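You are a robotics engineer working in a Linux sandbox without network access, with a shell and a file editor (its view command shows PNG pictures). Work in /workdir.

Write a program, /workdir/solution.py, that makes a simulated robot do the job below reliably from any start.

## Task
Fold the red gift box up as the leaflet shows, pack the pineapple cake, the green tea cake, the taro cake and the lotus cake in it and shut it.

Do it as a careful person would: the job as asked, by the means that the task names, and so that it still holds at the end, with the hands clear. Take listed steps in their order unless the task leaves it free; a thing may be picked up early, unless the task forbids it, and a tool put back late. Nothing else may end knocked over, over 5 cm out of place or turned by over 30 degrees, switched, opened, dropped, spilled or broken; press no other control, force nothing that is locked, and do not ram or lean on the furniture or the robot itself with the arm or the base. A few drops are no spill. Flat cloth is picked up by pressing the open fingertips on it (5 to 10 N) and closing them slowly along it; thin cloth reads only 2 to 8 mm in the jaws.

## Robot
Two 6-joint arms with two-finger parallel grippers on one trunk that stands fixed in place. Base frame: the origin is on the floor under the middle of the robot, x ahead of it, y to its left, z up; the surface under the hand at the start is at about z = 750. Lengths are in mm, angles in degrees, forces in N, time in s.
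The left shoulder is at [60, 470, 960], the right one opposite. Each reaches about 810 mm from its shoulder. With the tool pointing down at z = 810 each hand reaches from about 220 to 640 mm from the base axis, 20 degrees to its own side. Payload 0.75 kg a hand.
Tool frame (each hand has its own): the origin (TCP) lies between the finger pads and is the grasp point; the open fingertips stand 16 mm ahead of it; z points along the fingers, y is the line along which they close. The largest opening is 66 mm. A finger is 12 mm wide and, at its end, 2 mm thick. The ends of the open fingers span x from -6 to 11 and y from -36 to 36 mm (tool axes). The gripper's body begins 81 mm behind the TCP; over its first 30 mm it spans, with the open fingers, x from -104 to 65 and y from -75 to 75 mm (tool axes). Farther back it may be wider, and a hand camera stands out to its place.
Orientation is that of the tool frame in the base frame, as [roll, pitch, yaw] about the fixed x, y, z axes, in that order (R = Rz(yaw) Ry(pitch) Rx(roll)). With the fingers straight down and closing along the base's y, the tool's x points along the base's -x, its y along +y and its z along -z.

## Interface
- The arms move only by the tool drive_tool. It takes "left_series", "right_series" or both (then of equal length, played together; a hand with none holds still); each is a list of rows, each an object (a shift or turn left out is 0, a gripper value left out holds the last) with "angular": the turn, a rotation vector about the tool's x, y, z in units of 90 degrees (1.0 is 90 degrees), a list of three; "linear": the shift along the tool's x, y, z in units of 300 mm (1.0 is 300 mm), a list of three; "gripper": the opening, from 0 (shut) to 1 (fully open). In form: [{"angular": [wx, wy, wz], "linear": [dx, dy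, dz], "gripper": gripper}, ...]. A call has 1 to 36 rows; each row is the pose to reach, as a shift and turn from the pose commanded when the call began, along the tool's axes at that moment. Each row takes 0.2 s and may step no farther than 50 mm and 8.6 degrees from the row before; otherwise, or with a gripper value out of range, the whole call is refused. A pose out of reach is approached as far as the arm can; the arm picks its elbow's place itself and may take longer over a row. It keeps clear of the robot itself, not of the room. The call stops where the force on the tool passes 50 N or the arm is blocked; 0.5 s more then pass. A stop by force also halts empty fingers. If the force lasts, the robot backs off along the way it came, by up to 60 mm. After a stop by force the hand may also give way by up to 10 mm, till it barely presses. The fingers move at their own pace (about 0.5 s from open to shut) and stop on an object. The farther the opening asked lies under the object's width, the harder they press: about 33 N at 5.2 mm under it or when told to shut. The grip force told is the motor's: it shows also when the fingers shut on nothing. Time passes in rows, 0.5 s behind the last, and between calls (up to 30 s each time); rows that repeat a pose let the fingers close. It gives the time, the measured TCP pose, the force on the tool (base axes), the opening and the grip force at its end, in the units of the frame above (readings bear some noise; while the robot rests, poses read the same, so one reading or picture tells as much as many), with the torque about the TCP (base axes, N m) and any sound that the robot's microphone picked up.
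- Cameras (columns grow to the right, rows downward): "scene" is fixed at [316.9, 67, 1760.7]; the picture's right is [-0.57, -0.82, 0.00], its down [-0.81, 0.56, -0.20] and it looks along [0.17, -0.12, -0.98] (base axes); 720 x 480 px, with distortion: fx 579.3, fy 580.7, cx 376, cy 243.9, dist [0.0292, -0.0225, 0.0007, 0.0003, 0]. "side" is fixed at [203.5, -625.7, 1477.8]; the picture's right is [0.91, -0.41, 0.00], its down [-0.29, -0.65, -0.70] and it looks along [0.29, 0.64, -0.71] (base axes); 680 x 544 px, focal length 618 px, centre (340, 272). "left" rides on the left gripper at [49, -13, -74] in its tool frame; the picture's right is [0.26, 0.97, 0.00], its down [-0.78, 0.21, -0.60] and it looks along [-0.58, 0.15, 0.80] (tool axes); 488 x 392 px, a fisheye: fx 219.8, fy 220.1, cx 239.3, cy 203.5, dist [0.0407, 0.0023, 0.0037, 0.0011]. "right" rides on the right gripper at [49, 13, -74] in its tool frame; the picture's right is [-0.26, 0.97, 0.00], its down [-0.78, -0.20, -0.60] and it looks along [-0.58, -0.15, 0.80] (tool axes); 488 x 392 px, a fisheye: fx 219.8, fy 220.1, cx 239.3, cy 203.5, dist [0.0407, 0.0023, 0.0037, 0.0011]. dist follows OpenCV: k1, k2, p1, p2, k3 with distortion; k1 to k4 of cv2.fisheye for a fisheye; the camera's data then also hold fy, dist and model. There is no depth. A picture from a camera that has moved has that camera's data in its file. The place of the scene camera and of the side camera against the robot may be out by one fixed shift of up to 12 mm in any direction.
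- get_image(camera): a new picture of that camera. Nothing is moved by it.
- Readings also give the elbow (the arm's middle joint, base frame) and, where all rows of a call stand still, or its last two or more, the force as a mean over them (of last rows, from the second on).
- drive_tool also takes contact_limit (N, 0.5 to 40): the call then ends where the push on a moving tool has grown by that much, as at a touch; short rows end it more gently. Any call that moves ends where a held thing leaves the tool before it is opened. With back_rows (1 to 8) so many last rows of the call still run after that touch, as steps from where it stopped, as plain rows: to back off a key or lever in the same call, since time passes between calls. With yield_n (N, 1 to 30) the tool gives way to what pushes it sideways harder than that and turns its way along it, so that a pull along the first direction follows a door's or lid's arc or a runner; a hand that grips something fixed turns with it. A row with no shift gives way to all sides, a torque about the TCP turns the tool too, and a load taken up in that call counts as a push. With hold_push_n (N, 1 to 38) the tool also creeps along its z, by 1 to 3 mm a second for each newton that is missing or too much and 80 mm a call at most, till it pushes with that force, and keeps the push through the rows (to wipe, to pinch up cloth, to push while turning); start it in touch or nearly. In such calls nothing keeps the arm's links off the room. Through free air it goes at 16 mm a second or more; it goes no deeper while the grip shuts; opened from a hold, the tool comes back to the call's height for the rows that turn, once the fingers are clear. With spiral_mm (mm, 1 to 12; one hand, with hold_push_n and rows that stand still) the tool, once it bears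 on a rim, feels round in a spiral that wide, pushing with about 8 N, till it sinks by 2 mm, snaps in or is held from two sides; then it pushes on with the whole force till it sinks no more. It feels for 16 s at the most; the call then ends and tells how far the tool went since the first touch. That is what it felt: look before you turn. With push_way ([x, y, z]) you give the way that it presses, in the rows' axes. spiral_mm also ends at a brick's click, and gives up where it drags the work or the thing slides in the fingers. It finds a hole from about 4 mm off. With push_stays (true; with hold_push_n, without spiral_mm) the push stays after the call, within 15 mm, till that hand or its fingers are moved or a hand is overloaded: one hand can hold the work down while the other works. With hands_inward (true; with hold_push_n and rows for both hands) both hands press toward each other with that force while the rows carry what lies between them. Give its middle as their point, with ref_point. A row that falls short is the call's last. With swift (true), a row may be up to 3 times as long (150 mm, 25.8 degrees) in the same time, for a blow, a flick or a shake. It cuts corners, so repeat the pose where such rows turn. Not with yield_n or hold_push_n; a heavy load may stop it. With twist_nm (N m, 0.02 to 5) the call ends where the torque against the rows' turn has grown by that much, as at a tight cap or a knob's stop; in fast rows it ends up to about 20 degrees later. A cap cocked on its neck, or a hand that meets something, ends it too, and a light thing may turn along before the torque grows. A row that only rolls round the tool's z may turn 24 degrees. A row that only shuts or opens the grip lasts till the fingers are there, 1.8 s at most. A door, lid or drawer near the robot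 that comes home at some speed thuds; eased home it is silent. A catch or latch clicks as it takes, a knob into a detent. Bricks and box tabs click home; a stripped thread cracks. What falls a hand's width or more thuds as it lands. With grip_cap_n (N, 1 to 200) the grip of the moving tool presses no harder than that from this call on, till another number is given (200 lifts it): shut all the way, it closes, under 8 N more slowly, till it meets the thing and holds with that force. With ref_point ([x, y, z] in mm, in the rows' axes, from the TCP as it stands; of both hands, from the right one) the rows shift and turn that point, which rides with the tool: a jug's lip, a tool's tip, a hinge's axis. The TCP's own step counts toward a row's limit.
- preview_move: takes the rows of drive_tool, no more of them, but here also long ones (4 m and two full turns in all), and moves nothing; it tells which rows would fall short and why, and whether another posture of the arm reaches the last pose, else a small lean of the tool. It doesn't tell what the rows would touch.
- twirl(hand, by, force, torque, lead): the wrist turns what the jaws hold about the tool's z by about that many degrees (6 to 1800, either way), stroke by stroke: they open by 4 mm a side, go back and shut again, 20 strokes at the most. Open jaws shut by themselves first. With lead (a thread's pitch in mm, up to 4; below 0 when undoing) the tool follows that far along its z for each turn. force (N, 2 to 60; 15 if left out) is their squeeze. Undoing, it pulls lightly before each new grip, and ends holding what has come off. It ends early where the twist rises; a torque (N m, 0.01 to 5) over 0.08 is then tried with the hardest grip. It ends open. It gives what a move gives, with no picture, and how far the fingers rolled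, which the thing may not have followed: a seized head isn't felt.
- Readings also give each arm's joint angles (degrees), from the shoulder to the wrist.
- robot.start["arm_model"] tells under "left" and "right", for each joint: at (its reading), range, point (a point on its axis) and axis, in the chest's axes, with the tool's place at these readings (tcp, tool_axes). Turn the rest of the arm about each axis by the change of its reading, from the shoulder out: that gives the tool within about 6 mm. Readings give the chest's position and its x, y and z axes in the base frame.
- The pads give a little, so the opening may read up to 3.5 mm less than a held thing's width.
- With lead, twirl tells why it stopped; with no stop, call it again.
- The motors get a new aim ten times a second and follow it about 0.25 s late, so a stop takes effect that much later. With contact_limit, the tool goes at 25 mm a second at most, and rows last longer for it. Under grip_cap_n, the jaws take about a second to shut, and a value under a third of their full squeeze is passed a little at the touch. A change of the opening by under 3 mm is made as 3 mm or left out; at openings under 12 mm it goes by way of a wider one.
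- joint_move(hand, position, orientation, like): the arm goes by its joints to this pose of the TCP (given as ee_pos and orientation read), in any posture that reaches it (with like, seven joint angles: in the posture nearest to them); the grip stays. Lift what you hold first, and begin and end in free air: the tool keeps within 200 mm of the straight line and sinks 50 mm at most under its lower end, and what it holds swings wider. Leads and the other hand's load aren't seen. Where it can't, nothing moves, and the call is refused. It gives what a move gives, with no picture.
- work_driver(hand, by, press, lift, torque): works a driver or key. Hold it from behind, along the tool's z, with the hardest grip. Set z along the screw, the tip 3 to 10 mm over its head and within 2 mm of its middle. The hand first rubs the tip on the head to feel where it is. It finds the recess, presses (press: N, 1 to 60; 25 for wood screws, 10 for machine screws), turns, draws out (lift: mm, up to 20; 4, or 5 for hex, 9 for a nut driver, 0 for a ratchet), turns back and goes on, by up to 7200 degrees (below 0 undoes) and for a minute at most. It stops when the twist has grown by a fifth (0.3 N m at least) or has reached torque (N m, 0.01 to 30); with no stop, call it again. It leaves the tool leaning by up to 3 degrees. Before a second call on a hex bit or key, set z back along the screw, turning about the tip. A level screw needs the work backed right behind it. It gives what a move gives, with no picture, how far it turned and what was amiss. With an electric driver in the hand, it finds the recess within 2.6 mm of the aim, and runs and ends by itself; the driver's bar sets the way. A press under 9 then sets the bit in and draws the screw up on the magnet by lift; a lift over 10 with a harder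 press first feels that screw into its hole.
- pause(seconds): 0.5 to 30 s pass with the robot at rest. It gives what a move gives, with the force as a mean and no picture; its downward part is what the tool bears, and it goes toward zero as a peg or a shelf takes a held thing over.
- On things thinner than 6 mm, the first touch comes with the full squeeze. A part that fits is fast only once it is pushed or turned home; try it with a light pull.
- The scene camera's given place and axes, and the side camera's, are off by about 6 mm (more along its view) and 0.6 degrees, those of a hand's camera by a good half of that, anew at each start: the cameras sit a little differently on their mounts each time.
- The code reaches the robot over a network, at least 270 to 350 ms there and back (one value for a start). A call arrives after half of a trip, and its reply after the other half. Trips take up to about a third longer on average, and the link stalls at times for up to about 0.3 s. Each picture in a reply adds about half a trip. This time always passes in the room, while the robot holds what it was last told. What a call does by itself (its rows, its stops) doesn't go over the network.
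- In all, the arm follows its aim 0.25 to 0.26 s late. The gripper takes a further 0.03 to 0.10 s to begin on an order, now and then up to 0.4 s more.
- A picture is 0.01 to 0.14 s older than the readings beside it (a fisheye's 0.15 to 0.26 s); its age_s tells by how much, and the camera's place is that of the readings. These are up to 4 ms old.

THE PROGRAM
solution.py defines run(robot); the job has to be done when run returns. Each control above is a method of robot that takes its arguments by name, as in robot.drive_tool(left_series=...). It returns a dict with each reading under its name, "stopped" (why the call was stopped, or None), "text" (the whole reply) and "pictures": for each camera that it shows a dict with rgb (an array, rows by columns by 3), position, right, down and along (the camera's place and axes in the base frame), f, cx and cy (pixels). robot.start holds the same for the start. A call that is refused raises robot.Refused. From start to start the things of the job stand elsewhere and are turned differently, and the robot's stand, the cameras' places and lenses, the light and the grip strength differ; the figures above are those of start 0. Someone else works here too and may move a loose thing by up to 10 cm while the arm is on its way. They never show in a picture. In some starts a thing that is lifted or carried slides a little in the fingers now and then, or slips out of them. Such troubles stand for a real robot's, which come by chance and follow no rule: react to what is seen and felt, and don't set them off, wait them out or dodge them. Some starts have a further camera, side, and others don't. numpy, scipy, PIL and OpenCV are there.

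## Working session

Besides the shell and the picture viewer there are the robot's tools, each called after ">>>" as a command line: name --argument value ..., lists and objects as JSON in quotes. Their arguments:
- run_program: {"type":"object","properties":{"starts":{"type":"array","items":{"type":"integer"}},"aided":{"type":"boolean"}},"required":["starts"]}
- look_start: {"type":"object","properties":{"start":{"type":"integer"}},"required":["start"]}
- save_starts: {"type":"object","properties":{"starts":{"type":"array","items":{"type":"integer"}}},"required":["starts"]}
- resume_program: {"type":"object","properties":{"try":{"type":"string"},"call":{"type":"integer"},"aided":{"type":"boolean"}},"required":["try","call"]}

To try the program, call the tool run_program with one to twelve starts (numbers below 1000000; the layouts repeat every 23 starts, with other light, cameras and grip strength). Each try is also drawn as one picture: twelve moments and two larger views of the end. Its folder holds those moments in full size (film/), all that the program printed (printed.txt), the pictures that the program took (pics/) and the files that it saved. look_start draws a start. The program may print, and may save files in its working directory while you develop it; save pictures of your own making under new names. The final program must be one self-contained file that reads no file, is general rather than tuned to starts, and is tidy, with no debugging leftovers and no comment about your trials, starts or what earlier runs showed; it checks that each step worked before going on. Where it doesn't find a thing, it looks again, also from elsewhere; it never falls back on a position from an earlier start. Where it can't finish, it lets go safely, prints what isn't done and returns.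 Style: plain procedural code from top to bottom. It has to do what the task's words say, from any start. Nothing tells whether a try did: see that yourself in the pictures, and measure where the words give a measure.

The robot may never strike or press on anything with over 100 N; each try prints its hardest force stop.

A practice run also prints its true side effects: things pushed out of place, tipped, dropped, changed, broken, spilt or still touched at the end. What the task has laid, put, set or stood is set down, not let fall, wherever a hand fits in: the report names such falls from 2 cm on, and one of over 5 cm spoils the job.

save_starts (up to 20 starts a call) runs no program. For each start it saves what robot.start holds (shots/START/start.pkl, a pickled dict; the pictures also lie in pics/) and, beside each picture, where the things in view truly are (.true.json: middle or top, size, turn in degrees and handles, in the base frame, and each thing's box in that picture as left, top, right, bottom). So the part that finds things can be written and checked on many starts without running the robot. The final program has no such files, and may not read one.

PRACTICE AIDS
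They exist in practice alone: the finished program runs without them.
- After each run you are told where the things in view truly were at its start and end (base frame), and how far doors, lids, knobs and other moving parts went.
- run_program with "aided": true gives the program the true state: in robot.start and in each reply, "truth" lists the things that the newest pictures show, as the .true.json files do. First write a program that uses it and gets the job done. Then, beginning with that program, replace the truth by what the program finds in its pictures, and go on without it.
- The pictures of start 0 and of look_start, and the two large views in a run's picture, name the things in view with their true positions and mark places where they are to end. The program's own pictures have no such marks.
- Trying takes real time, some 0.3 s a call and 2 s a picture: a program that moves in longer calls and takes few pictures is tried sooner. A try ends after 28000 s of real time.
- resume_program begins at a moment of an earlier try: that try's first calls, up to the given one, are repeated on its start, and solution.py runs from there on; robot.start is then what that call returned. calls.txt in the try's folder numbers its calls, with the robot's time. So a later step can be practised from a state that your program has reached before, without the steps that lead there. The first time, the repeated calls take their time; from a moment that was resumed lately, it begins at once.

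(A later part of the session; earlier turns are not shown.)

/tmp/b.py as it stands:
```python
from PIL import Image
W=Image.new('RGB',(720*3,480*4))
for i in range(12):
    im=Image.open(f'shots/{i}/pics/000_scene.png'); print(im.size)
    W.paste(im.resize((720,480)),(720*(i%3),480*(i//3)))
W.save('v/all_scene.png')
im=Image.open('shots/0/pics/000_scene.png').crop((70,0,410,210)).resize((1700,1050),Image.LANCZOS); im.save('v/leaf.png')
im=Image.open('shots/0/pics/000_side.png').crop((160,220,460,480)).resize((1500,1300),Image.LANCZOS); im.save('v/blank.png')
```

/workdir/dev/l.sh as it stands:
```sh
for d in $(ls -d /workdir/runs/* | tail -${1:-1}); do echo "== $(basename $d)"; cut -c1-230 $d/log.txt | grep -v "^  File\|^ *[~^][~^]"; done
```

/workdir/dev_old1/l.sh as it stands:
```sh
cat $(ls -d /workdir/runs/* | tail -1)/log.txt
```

>>> resume_program --try "056_start6" --call 461 --aided true

```text
start 6: the program ran to its end; ended at 1042 s after 89 calls; force stops 0; side effects: gift box lid is still touched; gift box flap is still touched; gift box left roll is still touched; gift box left dust is still touched; picture: runs/057_start6/film.png
truly, at the start (base frame, mm): red gift box middle [400.0, -163.0, 755.0], turned -56.0 degrees; pineapple cake middle [513.0, 206.0, 764.0], turned 11.0 degrees; red gift box inside top [403.0, -161.0, 756.0], turned -56.0 degrees; green tea cake middle [588.0, 127.0, 764.0], turned -1.0 degrees; taro cake middle [369.0, -386.0, 764.0], turned -53.0 degrees; lotus cake middle [606.0, -351.0, 764.0], turned 29.0 degrees; red gift box left inner wall middle [302.0, -19.0, 755.0], turned to 0.0 degrees (shut 90.0, open 0.0); red gift box left wall top middle [318.0, -43.0, 755.0], turned to 0.0 degrees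 (shut 90.0, open 0.0); red gift box left back ear middle [404.0, -29.0, 755.0], turned to 0.0 degrees (shut 90.0, open 0.0); red gift box left outer wall middle [335.0, -68.0, 755.0], turned to -0.0 degrees (shut 90.0, open 0.0); red gift box left lid wing middle [479.0, 6.0, 755.0], turned to 0.0 degrees (shut 90.0, open 0.0); red gift box left front ear middle [273.0, -118.0, 755.0], turned to -0.0 degrees (shut 90.0, open 0.0); red gift box back wall middle [466.0, -118.0, 755.0], turned to -0.0 degrees (shut 90.0, open 0.0); red gift box front wall middle [333.0, -208.0, 755.0], turned to 0.0 degrees (shut 90.0, open 0.0); red gift box lid middle [532.0, -74.0, 755.0], turned to -0.0 degrees (shut 90.0, open 0.0); red gift box right front ear middle [395.0, -297.0, 755.0], turned to -0.0 degrees (shut 90.0, open 0.0)
truly, at the end (base frame, mm): red gift box middle [434.0, 4.0, 755.0], turned 87.0 degrees; pineapple cake middle [412.0, 37.0, 767.0], turned 87.0 degrees; taro cake middle [450.0, -33.0, 767.0], turned -94.0 degrees; lotus cake middle [406.0, -30.0, 767.0], turned 88.0 degrees; red gift box left wall top middle [429.0, -81.0, 808.0], turned to 93.7 degrees (shut 90.0, open 0.0); red gift box lid middle [424.0, 5.0, 839.0], turned to 52.9 degrees (shut 90.0, open 0.0); red gift box tuck flap middle [467.0, 3.0, 846.0], turned to 121.9 degrees (shut 90.0, open 0.0); red gift box left lid wing middle [410.0, -79.0, 853.0], turned to -66.7 degrees (shut 90.0, open 0.0); red gift box left outer wall middle [429.0, -84.0, 782.0], turned to 89.5 degrees (shut 90.0, open 0.0); red gift box left inner wall middle [430.0, -77.0, 782.0], turned to 85.7 degrees (shut 90.0, open 0.0); red gift box left front ear middle [460.0, -82.0, 780.0], turned to 89.5 degrees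 (shut 90.0, open 0.0); red gift box right lid wing middle [439.0, 82.0, 824.0], turned to 87.6 degrees (shut 90.0, open 0.0); red gift box right wall top middle [438.0, 89.0, 808.0], turned to 90.1 degrees (shut 90.0, open 0.0); red gift box front wall middle [488.0, 2.0, 781.0], turned to 89.5 degrees (shut 90.0, open 0.0); red gift box right inner wall middle [437.0, 86.0, 782.0], turned to 89.2 degrees (shut 90.0, open 0.0); red gift box back wall middle [380.0, 7.0, 782.0], turned to 91.5 degrees (shut 90.0, open 0.0)
truly, parts that move: red gift box left inner wall turns from 90 (shut) to 0 (open) degrees: 0 at the start, 0 to 132.8 on the way, 85.7 at the end; red gift box left wall top turns from 90 (shut) to 0 (open) degrees: 0 at the start, -0.3 to 94.9 on the way, 93.7 at the end; red gift box left back ear turns from 90 (shut) to 0 (open) degrees: 0 at the start, -36.4 to 172 on the way, 89.5 at the end; red gift box left outer wall turns from 90 (shut) to 0 (open) degrees: -0 at the start, -0.1 to 90.6 on the way, 89.5 at the end; red gift box left lid wing turns from 90 (shut) to 0 (open) degrees: 0 at the start, -68.4 to 39.6 on the way, -66.7 at the end; red gift box left front ear turns from 90 (shut) to 0 (open) degrees: -0 at the start, -78.2 to 153.9 on the way, 89.5 at the end; red gift box back wall turns from 90 (shut) to 0 (open) degrees: -0 at the start, -0 to 160.8 on the way, 91.5 at the end; red gift box front wall turns from 90 (shut) to 0 (open) degrees: 0 at the start, 0 to 161.1 on the way, 89.5 at the end
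EXC
```

```bash
cd /workdir; dev/l.sh | cut -c1-200 | grep -v " t:  |" | head -100
```

```text
== 057_start6
look 0.64 (0s) box [427.3   0.1 753. ] 89.5 moved [ 0.1  2.7 -0.5] back=90 bear+=81 bear-=85 fear+=80 fear-=82 front=92 inner+=85 inner-=90 lid=-45 outer+=90 outer-=91 top+=90 top-=90 tuck=-3
#0 look: bear+=90 bear-=90 inner+=89 inner-=86 lid=-46 outer+=90 outer-=90 top+=90 top-=94 | box 422 3 755 90 t0
CHECKPOINT mid call 474
look 0.57 (1s) box [425.1  -1.4 753. ] 90.3 moved [-1.5  2.2  0.9] back=88 bear+=82 bear-=85 fear+=82 fear-=80 front=91 inner+=85 inner-=90 lid=-26 outer+=90 outer-=91 top+=90 top-=90 tuck=50 wing+=84
#1 look: lid=-28 tuck=51 wing+=83 | box 420 1 755 90 t0
CHECKPOINT one call 494
look 0.56 (1s) box [433.1   1.5 753. ] 90.9 moved [ 2.9 -7.9  0.5] back=89 bear+=82 bear-=84 fear+=81 fear-=83 front=92 inner+=85 inner-=90 lid=-27 outer+=91 outer-=91 top+=90 top-=90 tuck=51 wing+=85
#2 look: wing-=35 | box 428 4 755 91 t0
CHECKPOINT two call 510
    r at [-100.3    6.9   85.2] aim [-95.    0.1  82. ] F [-2.6  3.8  0.9] w 0.0
#3 t: back=90 front=90 | box 428 4 755 91 t0
    r at [-95.    2.3  81.3] aim [-95.    0.1  82. ] F [-4.   4.3  1.6] w 0.0
    r at [-95.2  -1.2  81.8] aim [-95.    0.1  82. ] F [-4.   5.4  1.3] w 0.0
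    r at [-95.4  -0.2  81.6] aim [-95.    0.1  82. ] F [ 3.1 -3.9 -1.5] w 0.0
    r at [-84.3  -1.4  58.4] aim [-85.   0.  57.] F [-3.4  3.9  2.5] w 0.0
    r at [-84.3  -1.4  58.4] aim [-85.   0.  57.] F [-3.9  4.2  0. ] w 0.0
    r at [-83.2  -2.   57.3] aim [-85.   0.  57.] F [-2.8  2.8 14.1] w 0.0
    l at [ 37.  138.8 230.9] aim [ 20.5 136.5 255.7] F [ 4.   4.3 -0.8] w 65.9
    l at [ 20.4 136.8 255.5] aim [ 20.5 136.5 255.7] F [ 4.9  3.  -2.5] w 65.9
    l at [ 20.3 137.2 184.8] aim [ 20.5 136.5 185.7] F [ 0.4 -0.9  1.9] w 65.9
    l at [ 19.8 137.8 184.9] aim [ 20.5 136.5 185.7] F [-5.5 -2.5 -1.4] w 65.9
    l at [ 20.8 135.9 186.1] aim [ 20.5 136.5 185.7] F [-4.6 -1.5 -0.7] w 65.9
    l at [ 19.5  80.9 182.7] aim [ 20.5 -14.4  69.1] F [ 5.2  5.6 -0.3] w 65.5
#15 t: lid=-13 tuck=68 wing-=33 | box 428 4 755 91 t0
    l at [ 18.9  36.6 168.8] aim [ 20.5 -14.4  69.1] F [3.8 4.5 0.5] w 65.9
#16 t: lid=2 tuck=79 wing-=26 | box 433 5 755 87 t0
    l at [ 17.1   6.1 142.8] aim [ 20.5 -14.4  69.1] F [3.4 5.3 2.2] w 65.9
#17 t: lid=20 tuck=90 wing-=10 | box 433 5 755 87 t0
    l at [ 16.  -13.5 108.2] aim [ 20.5 -14.4  69.1] F [4.9 3.8 3.3] w 65.9
#18 t: fear-=90 lid=40 tuck=100 wing+=86 wing-=-51 | box 433 5 755 87 t0
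    l at [ 16.3 -12.2  90. ] aim [ 20.5 -14.4  69.1] F [5.3 3.  3. ] w 65.9
#19 t: lid=50 tuck=114 wing+=88 wing-=-62 | box 433 5 755 87 t0
    l at [16.6 -6.7 87.1] aim [ 20.5 -14.4  69.1] F [5.2 2.9 2.8] w 65.9
#20 t: lid=52 tuck=123 wing-=-64 | box 433 5 755 87 t0
    l at [15.2 -9.2 73.1] aim [ 20.5 -14.4  69.1] F [5.7 3.2 2.7] w 65.9
#21 t: lid=59 wing-=-68 | box 433 5 755 87 t0
    l at [ 16.  -10.6  72.5] aim [ 20.5 -19.   64.7] F [-2.  -0.7 10.2] w 65.9
#22 t: lid=53 wing-=-67 | box 434 4 755 87 t0
Traceback (most recent call last):
<run_path>.Trouble: the lid doesn't go down

CHECKPOINT end call 550
```

```bash
cd /workdir; ls dev; wc -l dev/*.py
```

```text
an1.py
an2.py
an3.py
an4.py
an5.py
b.py
c.py
common.py
dbg.py
e1.py
e10.py
e11.py
e11_side_ok.py
e12.py
e13.py
e14.py
e15.py
e16.py
e2.py
e3.py
e4.py
e5.py
e6.py
e7.py
e8.py
e9.py
ed.py
geo.py
k.py
l.py
l.sh
l_v1.py
m.py
mk.sh
mock.py
mont.py
p.py
pk.sh
ref.npy
s.py
t.py
v.py
z.py
    37 dev/an1.py
    36 dev/an2.py
    24 dev/an3.py
    26 dev/an4.py
    22 dev/an5.py
   122 dev/b.py
   136 dev/c.py
    22 dev/common.py
    97 dev/dbg.py
    36 dev/e1.py
    14 dev/e10.py
    19 dev/e11.py
    19 dev/e11_side_ok.py
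    13 dev/e12.py
     5 dev/e13.py
    13 dev/e14.py
    25 dev/e15.py
    24 dev/e16.py
    19 dev/e2.py
    23 dev/e3.py
    16 dev/e4.py
    19 dev/e5.py
    23 dev/e6.py
    17 dev/e7.py
     7 dev/e8.py
    11 dev/e9.py
     6 dev/ed.py
    43 dev/geo.py
   117 dev/k.py
    85 dev/l.py
    57 dev/l_v1.py
   200 dev/m.py
    42 dev/mock.py
    14 dev/mont.py
   205 dev/p.py
   249 dev/s.py
   104 dev/t.py
    83 dev/v.py
   151 dev/z.py
  2181 total
```

```bash
cd /workdir/dev; cat k.py b.py m.py
```

```text
import contextlib
import itertools
import re

import numpy as np
import cv2
from scipy.optimize import least_squares
from scipy.spatial.transform import Rotation as Rot

HANDS = ("left", "right")
SIDE = {"left": 1.0, "right": -1.0}
UPPER, FORE, WRIST = np.hypot(60.0, 300.0), 300.0, 199.7
BEND = np.arctan2(60.0, 300.0)


def unit(v):
    v = np.asarray(v, float)
    return v / np.linalg.norm(v)


def turn(axis, angle):
    """Homogeneous turn by angle (radians) about axis 0, 1 or 2."""
    i, j = (axis + 1) % 3, (axis + 2) % 3
    T = np.eye(4)
    T[i, i] = T[j, j] = np.cos(angle)
    T[j, i] = np.sin(angle)
    T[i, j] = -T[j, i]
    return T


def shift(x, y, z):
    T = np.eye(4)
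    T[:3, 3] = x, y, z
    return T


def pose(R, p):
    T = np.eye(4)
    T[:3, :3], T[:3, 3] = R, p
    return T


def twist(v):
    return pose(cv2.Rodrigues(np.array(v[3:6], float))[0], v[:3])


def untwist(T):
    return np.r_[T[:3, 3], Rot.from_matrix(T[:3, :3]).as_rotvec()]


def inv(T):
    return pose(T[:3, :3].T, -T[:3, :3].T @ T[:3, 3])


def apply(T, P):
    return np.asarray(P, float) @ T[:3, :3].T + T[:3, 3]


def links(hand, q):
    """Frames after each of the six joints, then the tool frame."""
    s = SIDE[hand]
    out = [shift(60, 470 * s, 959.9) @ turn(2, -s * q[0])]
    out.append(out[-1] @ turn(1, q[1]))
    out.append(out[-1] @ shift(60, 0, 300) @ turn(1, q[2]))
    out.append(out[-1] @ turn(2, -s * q[3]))
    out.append(out[-1] @ shift(0, 0, FORE) @ turn(1, q[4]))
    out.append(out[-1] @ turn(2, -s * q[5]))
    out.append(out[-1] @ shift(0, 0, WRIST))
    return out


def solve_joints(hand, T):
    """Joint angles for a tool pose, elbow up and wrist bent down; None if out of reach."""
    s = SIDE[hand]
    w = apply(T, [0, 0, -WRIST]) - [60, 470 * s, 959.9]
    d = np.linalg.norm(w)
    if d > UPPER + FORE - 0.5:
        return None
    q0 = -s * np.arctan2(w[1], w[0])
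    q1 = np.arctan2(np.hypot(w[0], w[1]), w[2]) - np.arccos((UPPER ** 2 + d * d - FORE ** 2) / (2 * UPPER * d)) - BEND
    q2 = np.arccos((d * d - UPPER ** 2 - FORE ** 2) / (2 * UPPER * FORE)) + BEND
    M = (turn(2, -s * q0) @ turn(1, q1 + q2))[:3, :3].T @ T[:3, :3]
    return np.array([q0, q1, q2, -s * np.arctan2(M[1, 2], M[0, 2]), np.arccos(np.clip(M[2, 2], -1, 1)),
                     -s * np.arctan2(M[2, 1], -M[2, 0])])


def read_pose(reply, hand):
    return pose(Rot.from_euler("xyz", reply[hand + "_orientation"], degrees=True).as_matrix(), reply[hand + "_ee_pos"])


def read_joints(reply, hand):
    return np.radians(np.delete(reply[hand + "_joint angles"], 2))


def camera_pose(pic):
    R = Rot.from_matrix(np.c_[pic["right"], pic["down"], pic["along"]]).as_matrix()
    return pose(R, pic["position"])


def project(pic, P):
    """Pixels of points given in the camera's own axes."""
    x, y, z = P[..., 0], P[..., 1], P[..., 2]
    k = pic.get("dist")
    if pic.get("model") == "fisheye":
        r = np.hypot(x, y) + 1e-9
        t = np.arctan2(r, z)
        g = t * np.polyval([k[3], k[2], k[1], k[0], 1], t * t) / r
        a, b = x * g, y * g
    else:
        z = np.maximum(z, 1.0)
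        a, b = x / z, y / z
        if k is not None:
            r2 = np.minimum(a * a + b * b, 1.5)
            g = np.polyval([k[4], k[1], k[0], 1], r2)
            a, b = (a * g + 2 * k[2] * a * b + k[3] * (r2 + 2 * a * a),
                    b * g + k[2] * (r2 + 2 * b * b) + 2 * k[3] * a * b)
    return np.stack([pic["cx"] + pic["f"] * a, pic["cy"] + pic.get("fy", pic["f"]) * b], -1)


# ---------------------------------------------------------------- the box

def mirrored(half):
    return half + [(-u, v) for u, v in half[::-1]]


def make_panels():
    """name -> (parent, axis of the crease, its sense, its place, outline in the flat blank)."""
    notch = [(11 * np.sin(a), -107 + 11 * np.cos(a)) for a in np.radians([10, 30, 50, 70, 90])]
    panels = {
        "floor": (None, 0, 0, 0, mirrored([(88.3, -54), (88.3, 54)])),
        "front": ("floor", 0, -1, -54, mirrored(notch + [(85, -107), (85, -54)])),
        "back": ("floor", 0, 1, 54, mirrored([(85, 54), (85, 107)])),
        "lid": ("back", 0, 1, 107, mirrored([(77, 107), (77, 211.4)])),
        "tuck": ("lid", 0, 1, 211.4, mirrored([(72, 211.4), (72, 238), (69.7, 246), (65, 252.5), (58, 256.7), (50, 258)])),
    }
    ear = [(85, 56), (131, 57), (135, 61), (135, 88.5), (110, 103), (85, 104.5)]
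    wing = [(77, 108.5), (89, 113), (99, 121), (110, 135), (120.5, 154), (120.5, 189.5), (77, 204.5)]
    for s, n in ((1, "+"), (-1, "-")):
        for name, parent, at, outline in (
                ("outer", "floor", 88.3, [(88.3, -55), (142, -55), (142, 55), (88.3, 55)]),
                ("top", "outer" + n, 141.3, [(141.3, -51), (148.1, -51), (148.1, 51), (141.3, 51)]),
                ("inner", "top" + n, 148.1, [(148.1, -51), (199.3, -48), (199.3, 48), (148.1, 51)]),
                ("fear", "front", 85, [(u, -v) for u, v in ear[::-1]]),
                ("bear", "back", 85, ear),
                ("wing", "lid", 77, wing)):
            panels[name + n] = (parent, 1, -s, s * at, [(s * u, v) for u, v in outline[::s]])
    return panels


PANELS = make_panels()
CARD = 3.0


def panel_frames(folds):
    """Where each panel of the flat blank lies in the box's frame, for fold angles in degrees."""
    frames = {}
    for name, (parent, axis, sense, at, _) in PANELS.items():
        if parent is None:
            frames[name] = np.eye(4)
            continue
        p = np.array([at * axis, at * (1 - axis), CARD / 2])
        frames[name] = frames[parent] @ shift(*p) @ turn(axis, sense * np.radians(folds.get(name, 0))) @ shift(*-p)
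    return frames


def make_rims():
    """name -> points along the panel's outline and the outward direction at each."""
    rims = {}
    for name, panel in PANELS.items():
        corners = np.array(panel[4], float)
        points, normals, dense = [], [], []
        for a, b in zip(corners, np.roll(corners, -1, 0)):
            n = max(1, int(np.linalg.norm(b - a) / 5))
            d = unit(b - a)
            points += [np.r_[a + (b - a) * (i + 0.5) / n, 0] for i in range(n)]
            dense += [np.r_[a + (b - a) * i / n, 0] for i in range(n)]
            normals += [[d[1], -d[0], 0]] * n
        rims[name] = np.array(points), np.array(normals), np.array(dense)
    return rims


RIMS = make_rims()


def silhouette(pic, view, folds):
    """Rim points of the model that lie on its outline in the picture: panel, point, pixel, outward direction."""
    frames = panel_frames(folds)
    h, w = pic["rgb"].shape[:2]
    mask = np.zeros((h, w), np.uint8)
    names, points, pixels, normals = [], [], [], []
    for name, (P, N, dense) in RIMS.items():
        T = view @ frames[name]
        for z in (0, CARD / 2, CARD):
            cv2.fillPoly(mask, [np.round(project(pic, apply(T, dense + [0, 0, z])) * 8).astype(np.int32)], 1, shift=3)
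        low, high = project(pic, apply(T, P)), project(pic, apply(T, P + [0, 0, CARD]))
        along = project(pic, apply(T, P + np.cross([0, 0, 1], N))) - low
        n = np.c_[along[:, 1], -along[:, 0]] / (np.linalg.norm(along, axis=1)[:, None] + 1e-9)
        n *= np.sign(np.sum(n * (project(pic, apply(T, P + N)) - low), 1))[:, None]
        upper = np.sum((high - low) * n, 1) > 0
        names += [name] * len(P)
        points.append(P + np.outer(upper, [0, 0, CARD]))
        pixels.append(np.where(upper[:, None], high, low))
        normals.append(n)
    names, points, pixels, normals = np.array(names), np.vstack(points), np.vstack(pixels), np.vstack(normals)
    keep = np.all((pixels > 6) & (pixels < [w - 7, h - 7]), 1)
    for step in (2, 4):
        at = np.clip(np.round(pixels + step * normals).astype(int), 0, [w - 1, h - 1])
        keep &= mask[at[:, 1], at[:, 0]] == 0
    return names[keep], points[keep], pixels[keep], normals[keep], mask


def redness(pic):
    """How much of each pixel is red card (0 to 1), and its brightness against the table's."""
    if "red" not in pic:
        rgb = cv2.GaussianBlur(pic["rgb"].astype(np.float32), (0, 0), 0.7)
        low = rgb.min(2)
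        pale = rgb[(low > 0.55 * rgb.max(2)) & (low > 0.7 * np.percentile(low, 98))]
        rgb /= np.median(pale, 0) if len(pale) > 50 else 160.0
        rest = np.maximum(rgb[..., 1], 0.5 * (rgb[..., 1] + rgb[..., 2]))
        pic["even"] = rgb
        pic["red"] = (rgb[..., 0] - rest) / (rgb[..., 0] + rest + 0.15)
    return pic["red"], pic["even"]


def find_edges(pic, pixels, normals, reach):
    """For each outline point, how far outward the card really ends; NaN where that isn't seen."""
    red, even = redness(pic)
    steps = np.arange(-reach - 3, reach + 3.01, 0.5)
    at = (pixels[:, None] + steps[None, :, None] * normals[:, None]).astype(np.float32)
    r = cv2.remap(red, at[..., 0], at[..., 1], cv2.INTER_LINEAR)
    g = cv2.remap(even[..., 1], at[..., 0], at[..., 1], cv2.INTER_LINEAR)
    slope = g[:, 7:-5] - g[:, 5:-7]
    good = (r[:, 1:-11] > 0.2) & (r[:, 11:-1] < 0.14) & (g[:, 11:-1] > 0.55) & (slope > 0.04)
    good &= (slope >= g[:, 8:-4] - g[:, 6:-6]) & (slope >= g[:, 6:-6] - g[:, 4:-8])
    best = np.argmin(np.where(good, np.abs(steps[6:-6]) - 10 * slope, 1e3), 1)
    rows = np.arange(len(pixels))
    a, b, c = (g[rows, best + 7 + k] - g[rows, best + 5 + k] for k in (-1, 0, 1))
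    fine = 0.25 * (a - c) / np.minimum(a - 2 * b + c, -1e-6)
    return np.where(good[rows, best], steps[6:-6][best] + np.clip(fine, -0.5, 0.5), np.nan)


# ---------------------------------------------------------------- moving the arms

TIP = shift(2.5, 0, 16)
MASSES = [(1, 0.79, [20, 0, 226]), (2, 0.32, [0, 0, 106]), (3, 0.41, [0, 0, 251]), (4, 0.12, [0, 0, 47]),
          (5, 0.85, [-17, 0, 109])]
STIFFNESS = np.array([75.0, 340.0, 270.0, 70.0, 90.0, 15.0])
SAG = np.radians([0, 0.145, 0.09, 0.4, 0.3, 0])
DRAG = np.radians([0.16, 0.33, 0.42, 0.2, 0.2, 0.25])
DRAG_BY_LOAD = np.radians([0, 0.058, 0, 0, 0, 0])
HOME = np.radians([10, -5, 95, 0, 80, 0])
LOWEST = np.radians([-100, -95, 16, -160, 14, -165])
HIGHEST = np.radians([120, 67, 170, 160, 120, 165])

STATE = {}
ARM = {}


class Trouble(Exception):
    """A step could not be done."""


def jacobian(hand, q, point=None, frames=None):
    """Shift (mm) and turn of a point on the arm for each radian of each joint."""
    frames = frames or links(hand, q)
    point = (frames[6] @ TIP)[:3, 3] if point is None else point
    axes = np.array([frames[i][:3, 1] if i in (1, 2, 4) else -SIDE[hand] * frames[i][:3, 2] for i in range(6)])
    return np.c_[np.cross(axes, point - np.array([F[:3, 3] for F in frames[:6]])), axes].T


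def weight_torque(hand, q):
    frames = links(hand, q)
    return sum(-9.81e-3 * mass * jacobian(hand, q, apply(frames[k], at), frames)[2] * (np.arange(6) <= k)
               for k, mass, at in MASSES)


def tip_pose(hand, q=None):
    """Where the fingertips truly are."""
    arm = ARM[hand]
    return arm["base"] @ links(hand, (arm["q"] if q is None else q) + arm["offsets"])[6] @ TIP


def joints_for(hand, T):
    q = solve_joints(hand, inv(ARM[hand]["base"]) @ T @ inv(TIP))
    if q is None or np.any(q < LOWEST) or np.any(q > HIGHEST):
        raise Trouble("a place is out of the %s hand's reach %s" % (hand, q is not None and np.degrees(q)))
    return q - ARM[hand]["offsets"]


def note(reply):
    STATE["reply"] = reply
    for hand in HANDS:
        q = read_joints(reply, hand)
        miss = read_pose(reply, hand)[:3, 3] - links(hand, q)[6][:3, 3]
        J = jacobian(hand, q)[:3]
        ARM[hand]["q"] = q + J.T @ np.linalg.solve(J @ J.T + 1e4 * np.eye(3), miss)
    return reply


def jump(hand, q):
    """Go to a posture by the joints. This also makes the commanded pose known again."""
    T = links(hand, q)[6]
    note(STATE["robot"].joint_move(hand=hand, position=T[:3, 3].tolist(),
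                                   orientation=Rot.from_matrix(T[:3, :3]).as_euler("xyz", degrees=True).tolist()))
    ARM[hand].update(command=T, wanted=q, aim=tip_pose(hand, q), lean=np.zeros(6), trim=np.zeros(6), force=np.zeros(3),
                     guessed=False)


def command_for(hand, T, force):
    """The pose to command so that the soft arm, with its sag and friction, gets to T and pushes there."""
    arm = ARM[hand]
    q = joints_for(hand, T)
    load = weight_torque(hand, q)
    arm["lean"] = np.clip(arm["lean"] + (q - arm["wanted"]) / np.radians(0.1), -1, 1)
    arm.update(wanted=q, aim=T, force=force)
    push = jacobian(hand, q)[:3].T @ force / 1000 / STIFFNESS
    return links(hand, q - SAG * load + arm["lean"] * (DRAG + DRAG_BY_LOAD * np.abs(load)) + push + arm["trim"])[6]


def blend(A, B, t):
    step = untwist(inv(A) @ B)
    return A @ twist(step * t)


def send(commands, **options):
    """Play lists of (commanded pose, opening), one list a hand. Card that gives way in the jaws doesn't end them."""
    count = max(len(rows) for rows in commands.values())
    queue = [{hand: rows[min(i, len(rows) - 1)] for hand, rows in commands.items()} for i in range(count)]
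    while queue:
        part, series = [], {hand + "_series": [] for hand in queue[0]}
        last = {hand: ARM[hand]["command"] for hand in queue[0]}
        while queue and len(part) < 36:
            steps = [untwist(inv(last[hand]) @ queue[0][hand][0]) for hand in last]
            n = 1 + int(max(max(np.linalg.norm(v[:3]) / 45, np.linalg.norm(v[3:]) / np.radians(8)) for v in steps))
            row = {hand: (blend(last[hand], T, 1 / n), grip) for hand, (T, grip) in queue[0].items()}
            ways = {hand: untwist(inv(ARM[hand]["command"]) @ row[hand][0]) / np.repeat([300, np.pi / 2], 3) for hand in last}
            if max(np.linalg.norm(v.reshape(2, 3), axis=1).max() for v in ways.values()) > 0.97:
                break
            for hand, v in ways.items():
                series[hand + "_series"].append({"linear": v[:3].tolist(), "angular": v[3:].tolist(), "gripper": float(row[hand][1] / 66)})
                last[hand] = row[hand][0]
            part.append(row)
            queue = queue[n == 1:]
        reply = note(STATE["robot"].drive_tool(**series, **options))
        STATE["heard"] += [line for line in reply["text"].splitlines() if "click" in line]
        for hand in last:
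            ARM[hand]["command"], ARM[hand]["grip"] = part[-1][hand]
        if reply["stopped"]:
            held = {hand: (arm["command"], arm["grip"]) for hand, arm in ARM.items()}
            for hand, arm in ARM.items():
                arm.update(command=links(hand, arm["q"] - SAG * weight_torque(hand, arm["q"]))[6], guessed=True)
            slip = re.search(r"row (\d+).*held thing left", reply["stopped"])
            if STATE["carrying"] or not slip:
                raise Trouble(reply["stopped"])
            queue = [{**held, **row} for row in part[int(slip[1]) - 1:] + queue]


def route(hand, poses, speed=100, grip=None, force=(0, 0, 0)):
    """Commands along straight lines through the given fingertip poses, at a speed in mm/s."""
    arm = ARM[hand]
    poses = [arm["aim"]] + list(poses)
    steps = [untwist(inv(A) @ B) for A, B in zip(poses, poses[1:])]
    ends = np.cumsum([max(np.linalg.norm(v[:3]), 120 * np.linalg.norm(v[3:]), 1e-6) for v in steps])
    n = max(2, int(np.ceil(ends[-1] / (0.2 * speed))))
    marks = np.linspace(0, ends[-1], n + 1)[1:]
    if ends[-1] / n > 5:
        marks = np.r_[marks[:-1], ends[-1] - np.array([0.35, 0.08, 0]) * ends[-1] / n]
    before, rows = arm["force"], []
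    for k, t in enumerate(np.interp(marks, np.r_[0, ends], np.arange(len(poses)))):
        i = min(int(t), len(steps) - 1)
        push = before + (np.asarray(force) - before) * min(1, (k + 1) / 2)
        rows.append((command_for(hand, blend(poses[i], poses[i + 1], t - i), push), arm["grip"] if grip is None else grip))
    return rows


def move(hand, *poses, speed=100, grip=None, force=(0, 0, 0), **options):
    send({hand: route(hand, poses or [ARM[hand]["aim"]], speed, grip, force)}, **options)


def settle(hand, within=1.0):
    """In free air, work off what friction has left between the fingertips and their aim."""
    arm = ARM[hand]
    for _ in range(3):
        if np.linalg.norm(tip_pose(hand)[:3, 3] - arm["aim"][:3, 3]) < within:
            break
        miss = arm["wanted"] - arm["q"]
        off = np.abs(miss) * np.linalg.norm(jacobian(hand, arm["q"])[:3], axis=0) > 0.4 * within
        behind = off & (miss * arm["lean"] > 0) & (np.abs(arm["lean"]) > 0.9)
        arm["trim"] = np.clip(arm["trim"] + np.where(behind, miss, 0), -0.01, 0.01)
        arm["lean"] = np.where(off, np.sign(miss), arm["lean"])
        move(hand)


def swing(hand, q, grip=None):
    """Commands that take the arm to a posture by its joints."""
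    start = ARM[hand]["wanted"]
    n = 1 + int(np.max(np.abs(q - start)) / np.radians(5))
    ARM[hand]["trim"] = np.zeros(6)
    return route(hand, [tip_pose(hand, start + (q - start) * (i + 1) / n) for i in range(n)], 170, grip)


def straight(hand, T):
    """Poses on the straight line to T, turned the way round that the wrist can go."""
    ends = ARM[hand]["aim"][:3, 3], T[:3, 3]
    postures = np.linspace(ARM[hand]["wanted"], joints_for(hand, T), 9)
    return [pose(tip_pose(hand, q)[:3, :3], p) for q, p in zip(postures, np.linspace(*ends, 9))]


def recover():
    """Let go, draw both hands back from whatever they touch, and take up the home posture."""
    for hand in HANDS:
        ARM[hand].update(wanted=ARM[hand]["q"], aim=tip_pose(hand), force=np.zeros(3))
    if STATE["carrying"]:
        (hand, T), STATE["carrying"] = STATE["carrying"], None
        with contextlib.suppress(Trouble, STATE["robot"].Refused):
            if STATE["reply"][hand + "_grip_width"] > 15:
                move(hand, shift(0, 0, 75 + (T - tip_pose(hand))[2, 3]) @ tip_pose(hand))
                move(hand, *straight(hand, shift(0, 0, 75) @ T), T)
    for back in (0, 70):
        for hand in HANDS:
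            with contextlib.suppress(Trouble, STATE["robot"].Refused):
                T = ARM[hand]["aim"]
                if T[2, 3] < 960:
                    move(hand, shift(0, 0, 2 + back / 3) @ T @ shift(0, 0, -back), grip=max(ARM[hand]["grip"], 62))
    for hand in HANDS:
        jump(hand, HOME)
    send({hand: swing(hand, HOME, 66) for hand in HANDS}, grip_cap_n=200)


def begin(robot):
    STATE.update(robot=robot, heard=[], fixed={}, views=[], folds={}, cakes={}, carrying=None)
    for hand in HANDS:
        mount = inv(read_pose(robot.start, hand) @ TIP) @ camera_pose(robot.start["pictures"][hand])
        ARM[hand] = dict(base=np.eye(4), offsets=np.zeros(6), given_mount=mount, mount=mount, grip=66.0)
    for name in ("scene", "side"):
        if name in robot.start["pictures"]:
            STATE["fixed"][name] = camera_pose(robot.start["pictures"][name])
    for hand in HANDS:
        jump(hand, HOME)
```

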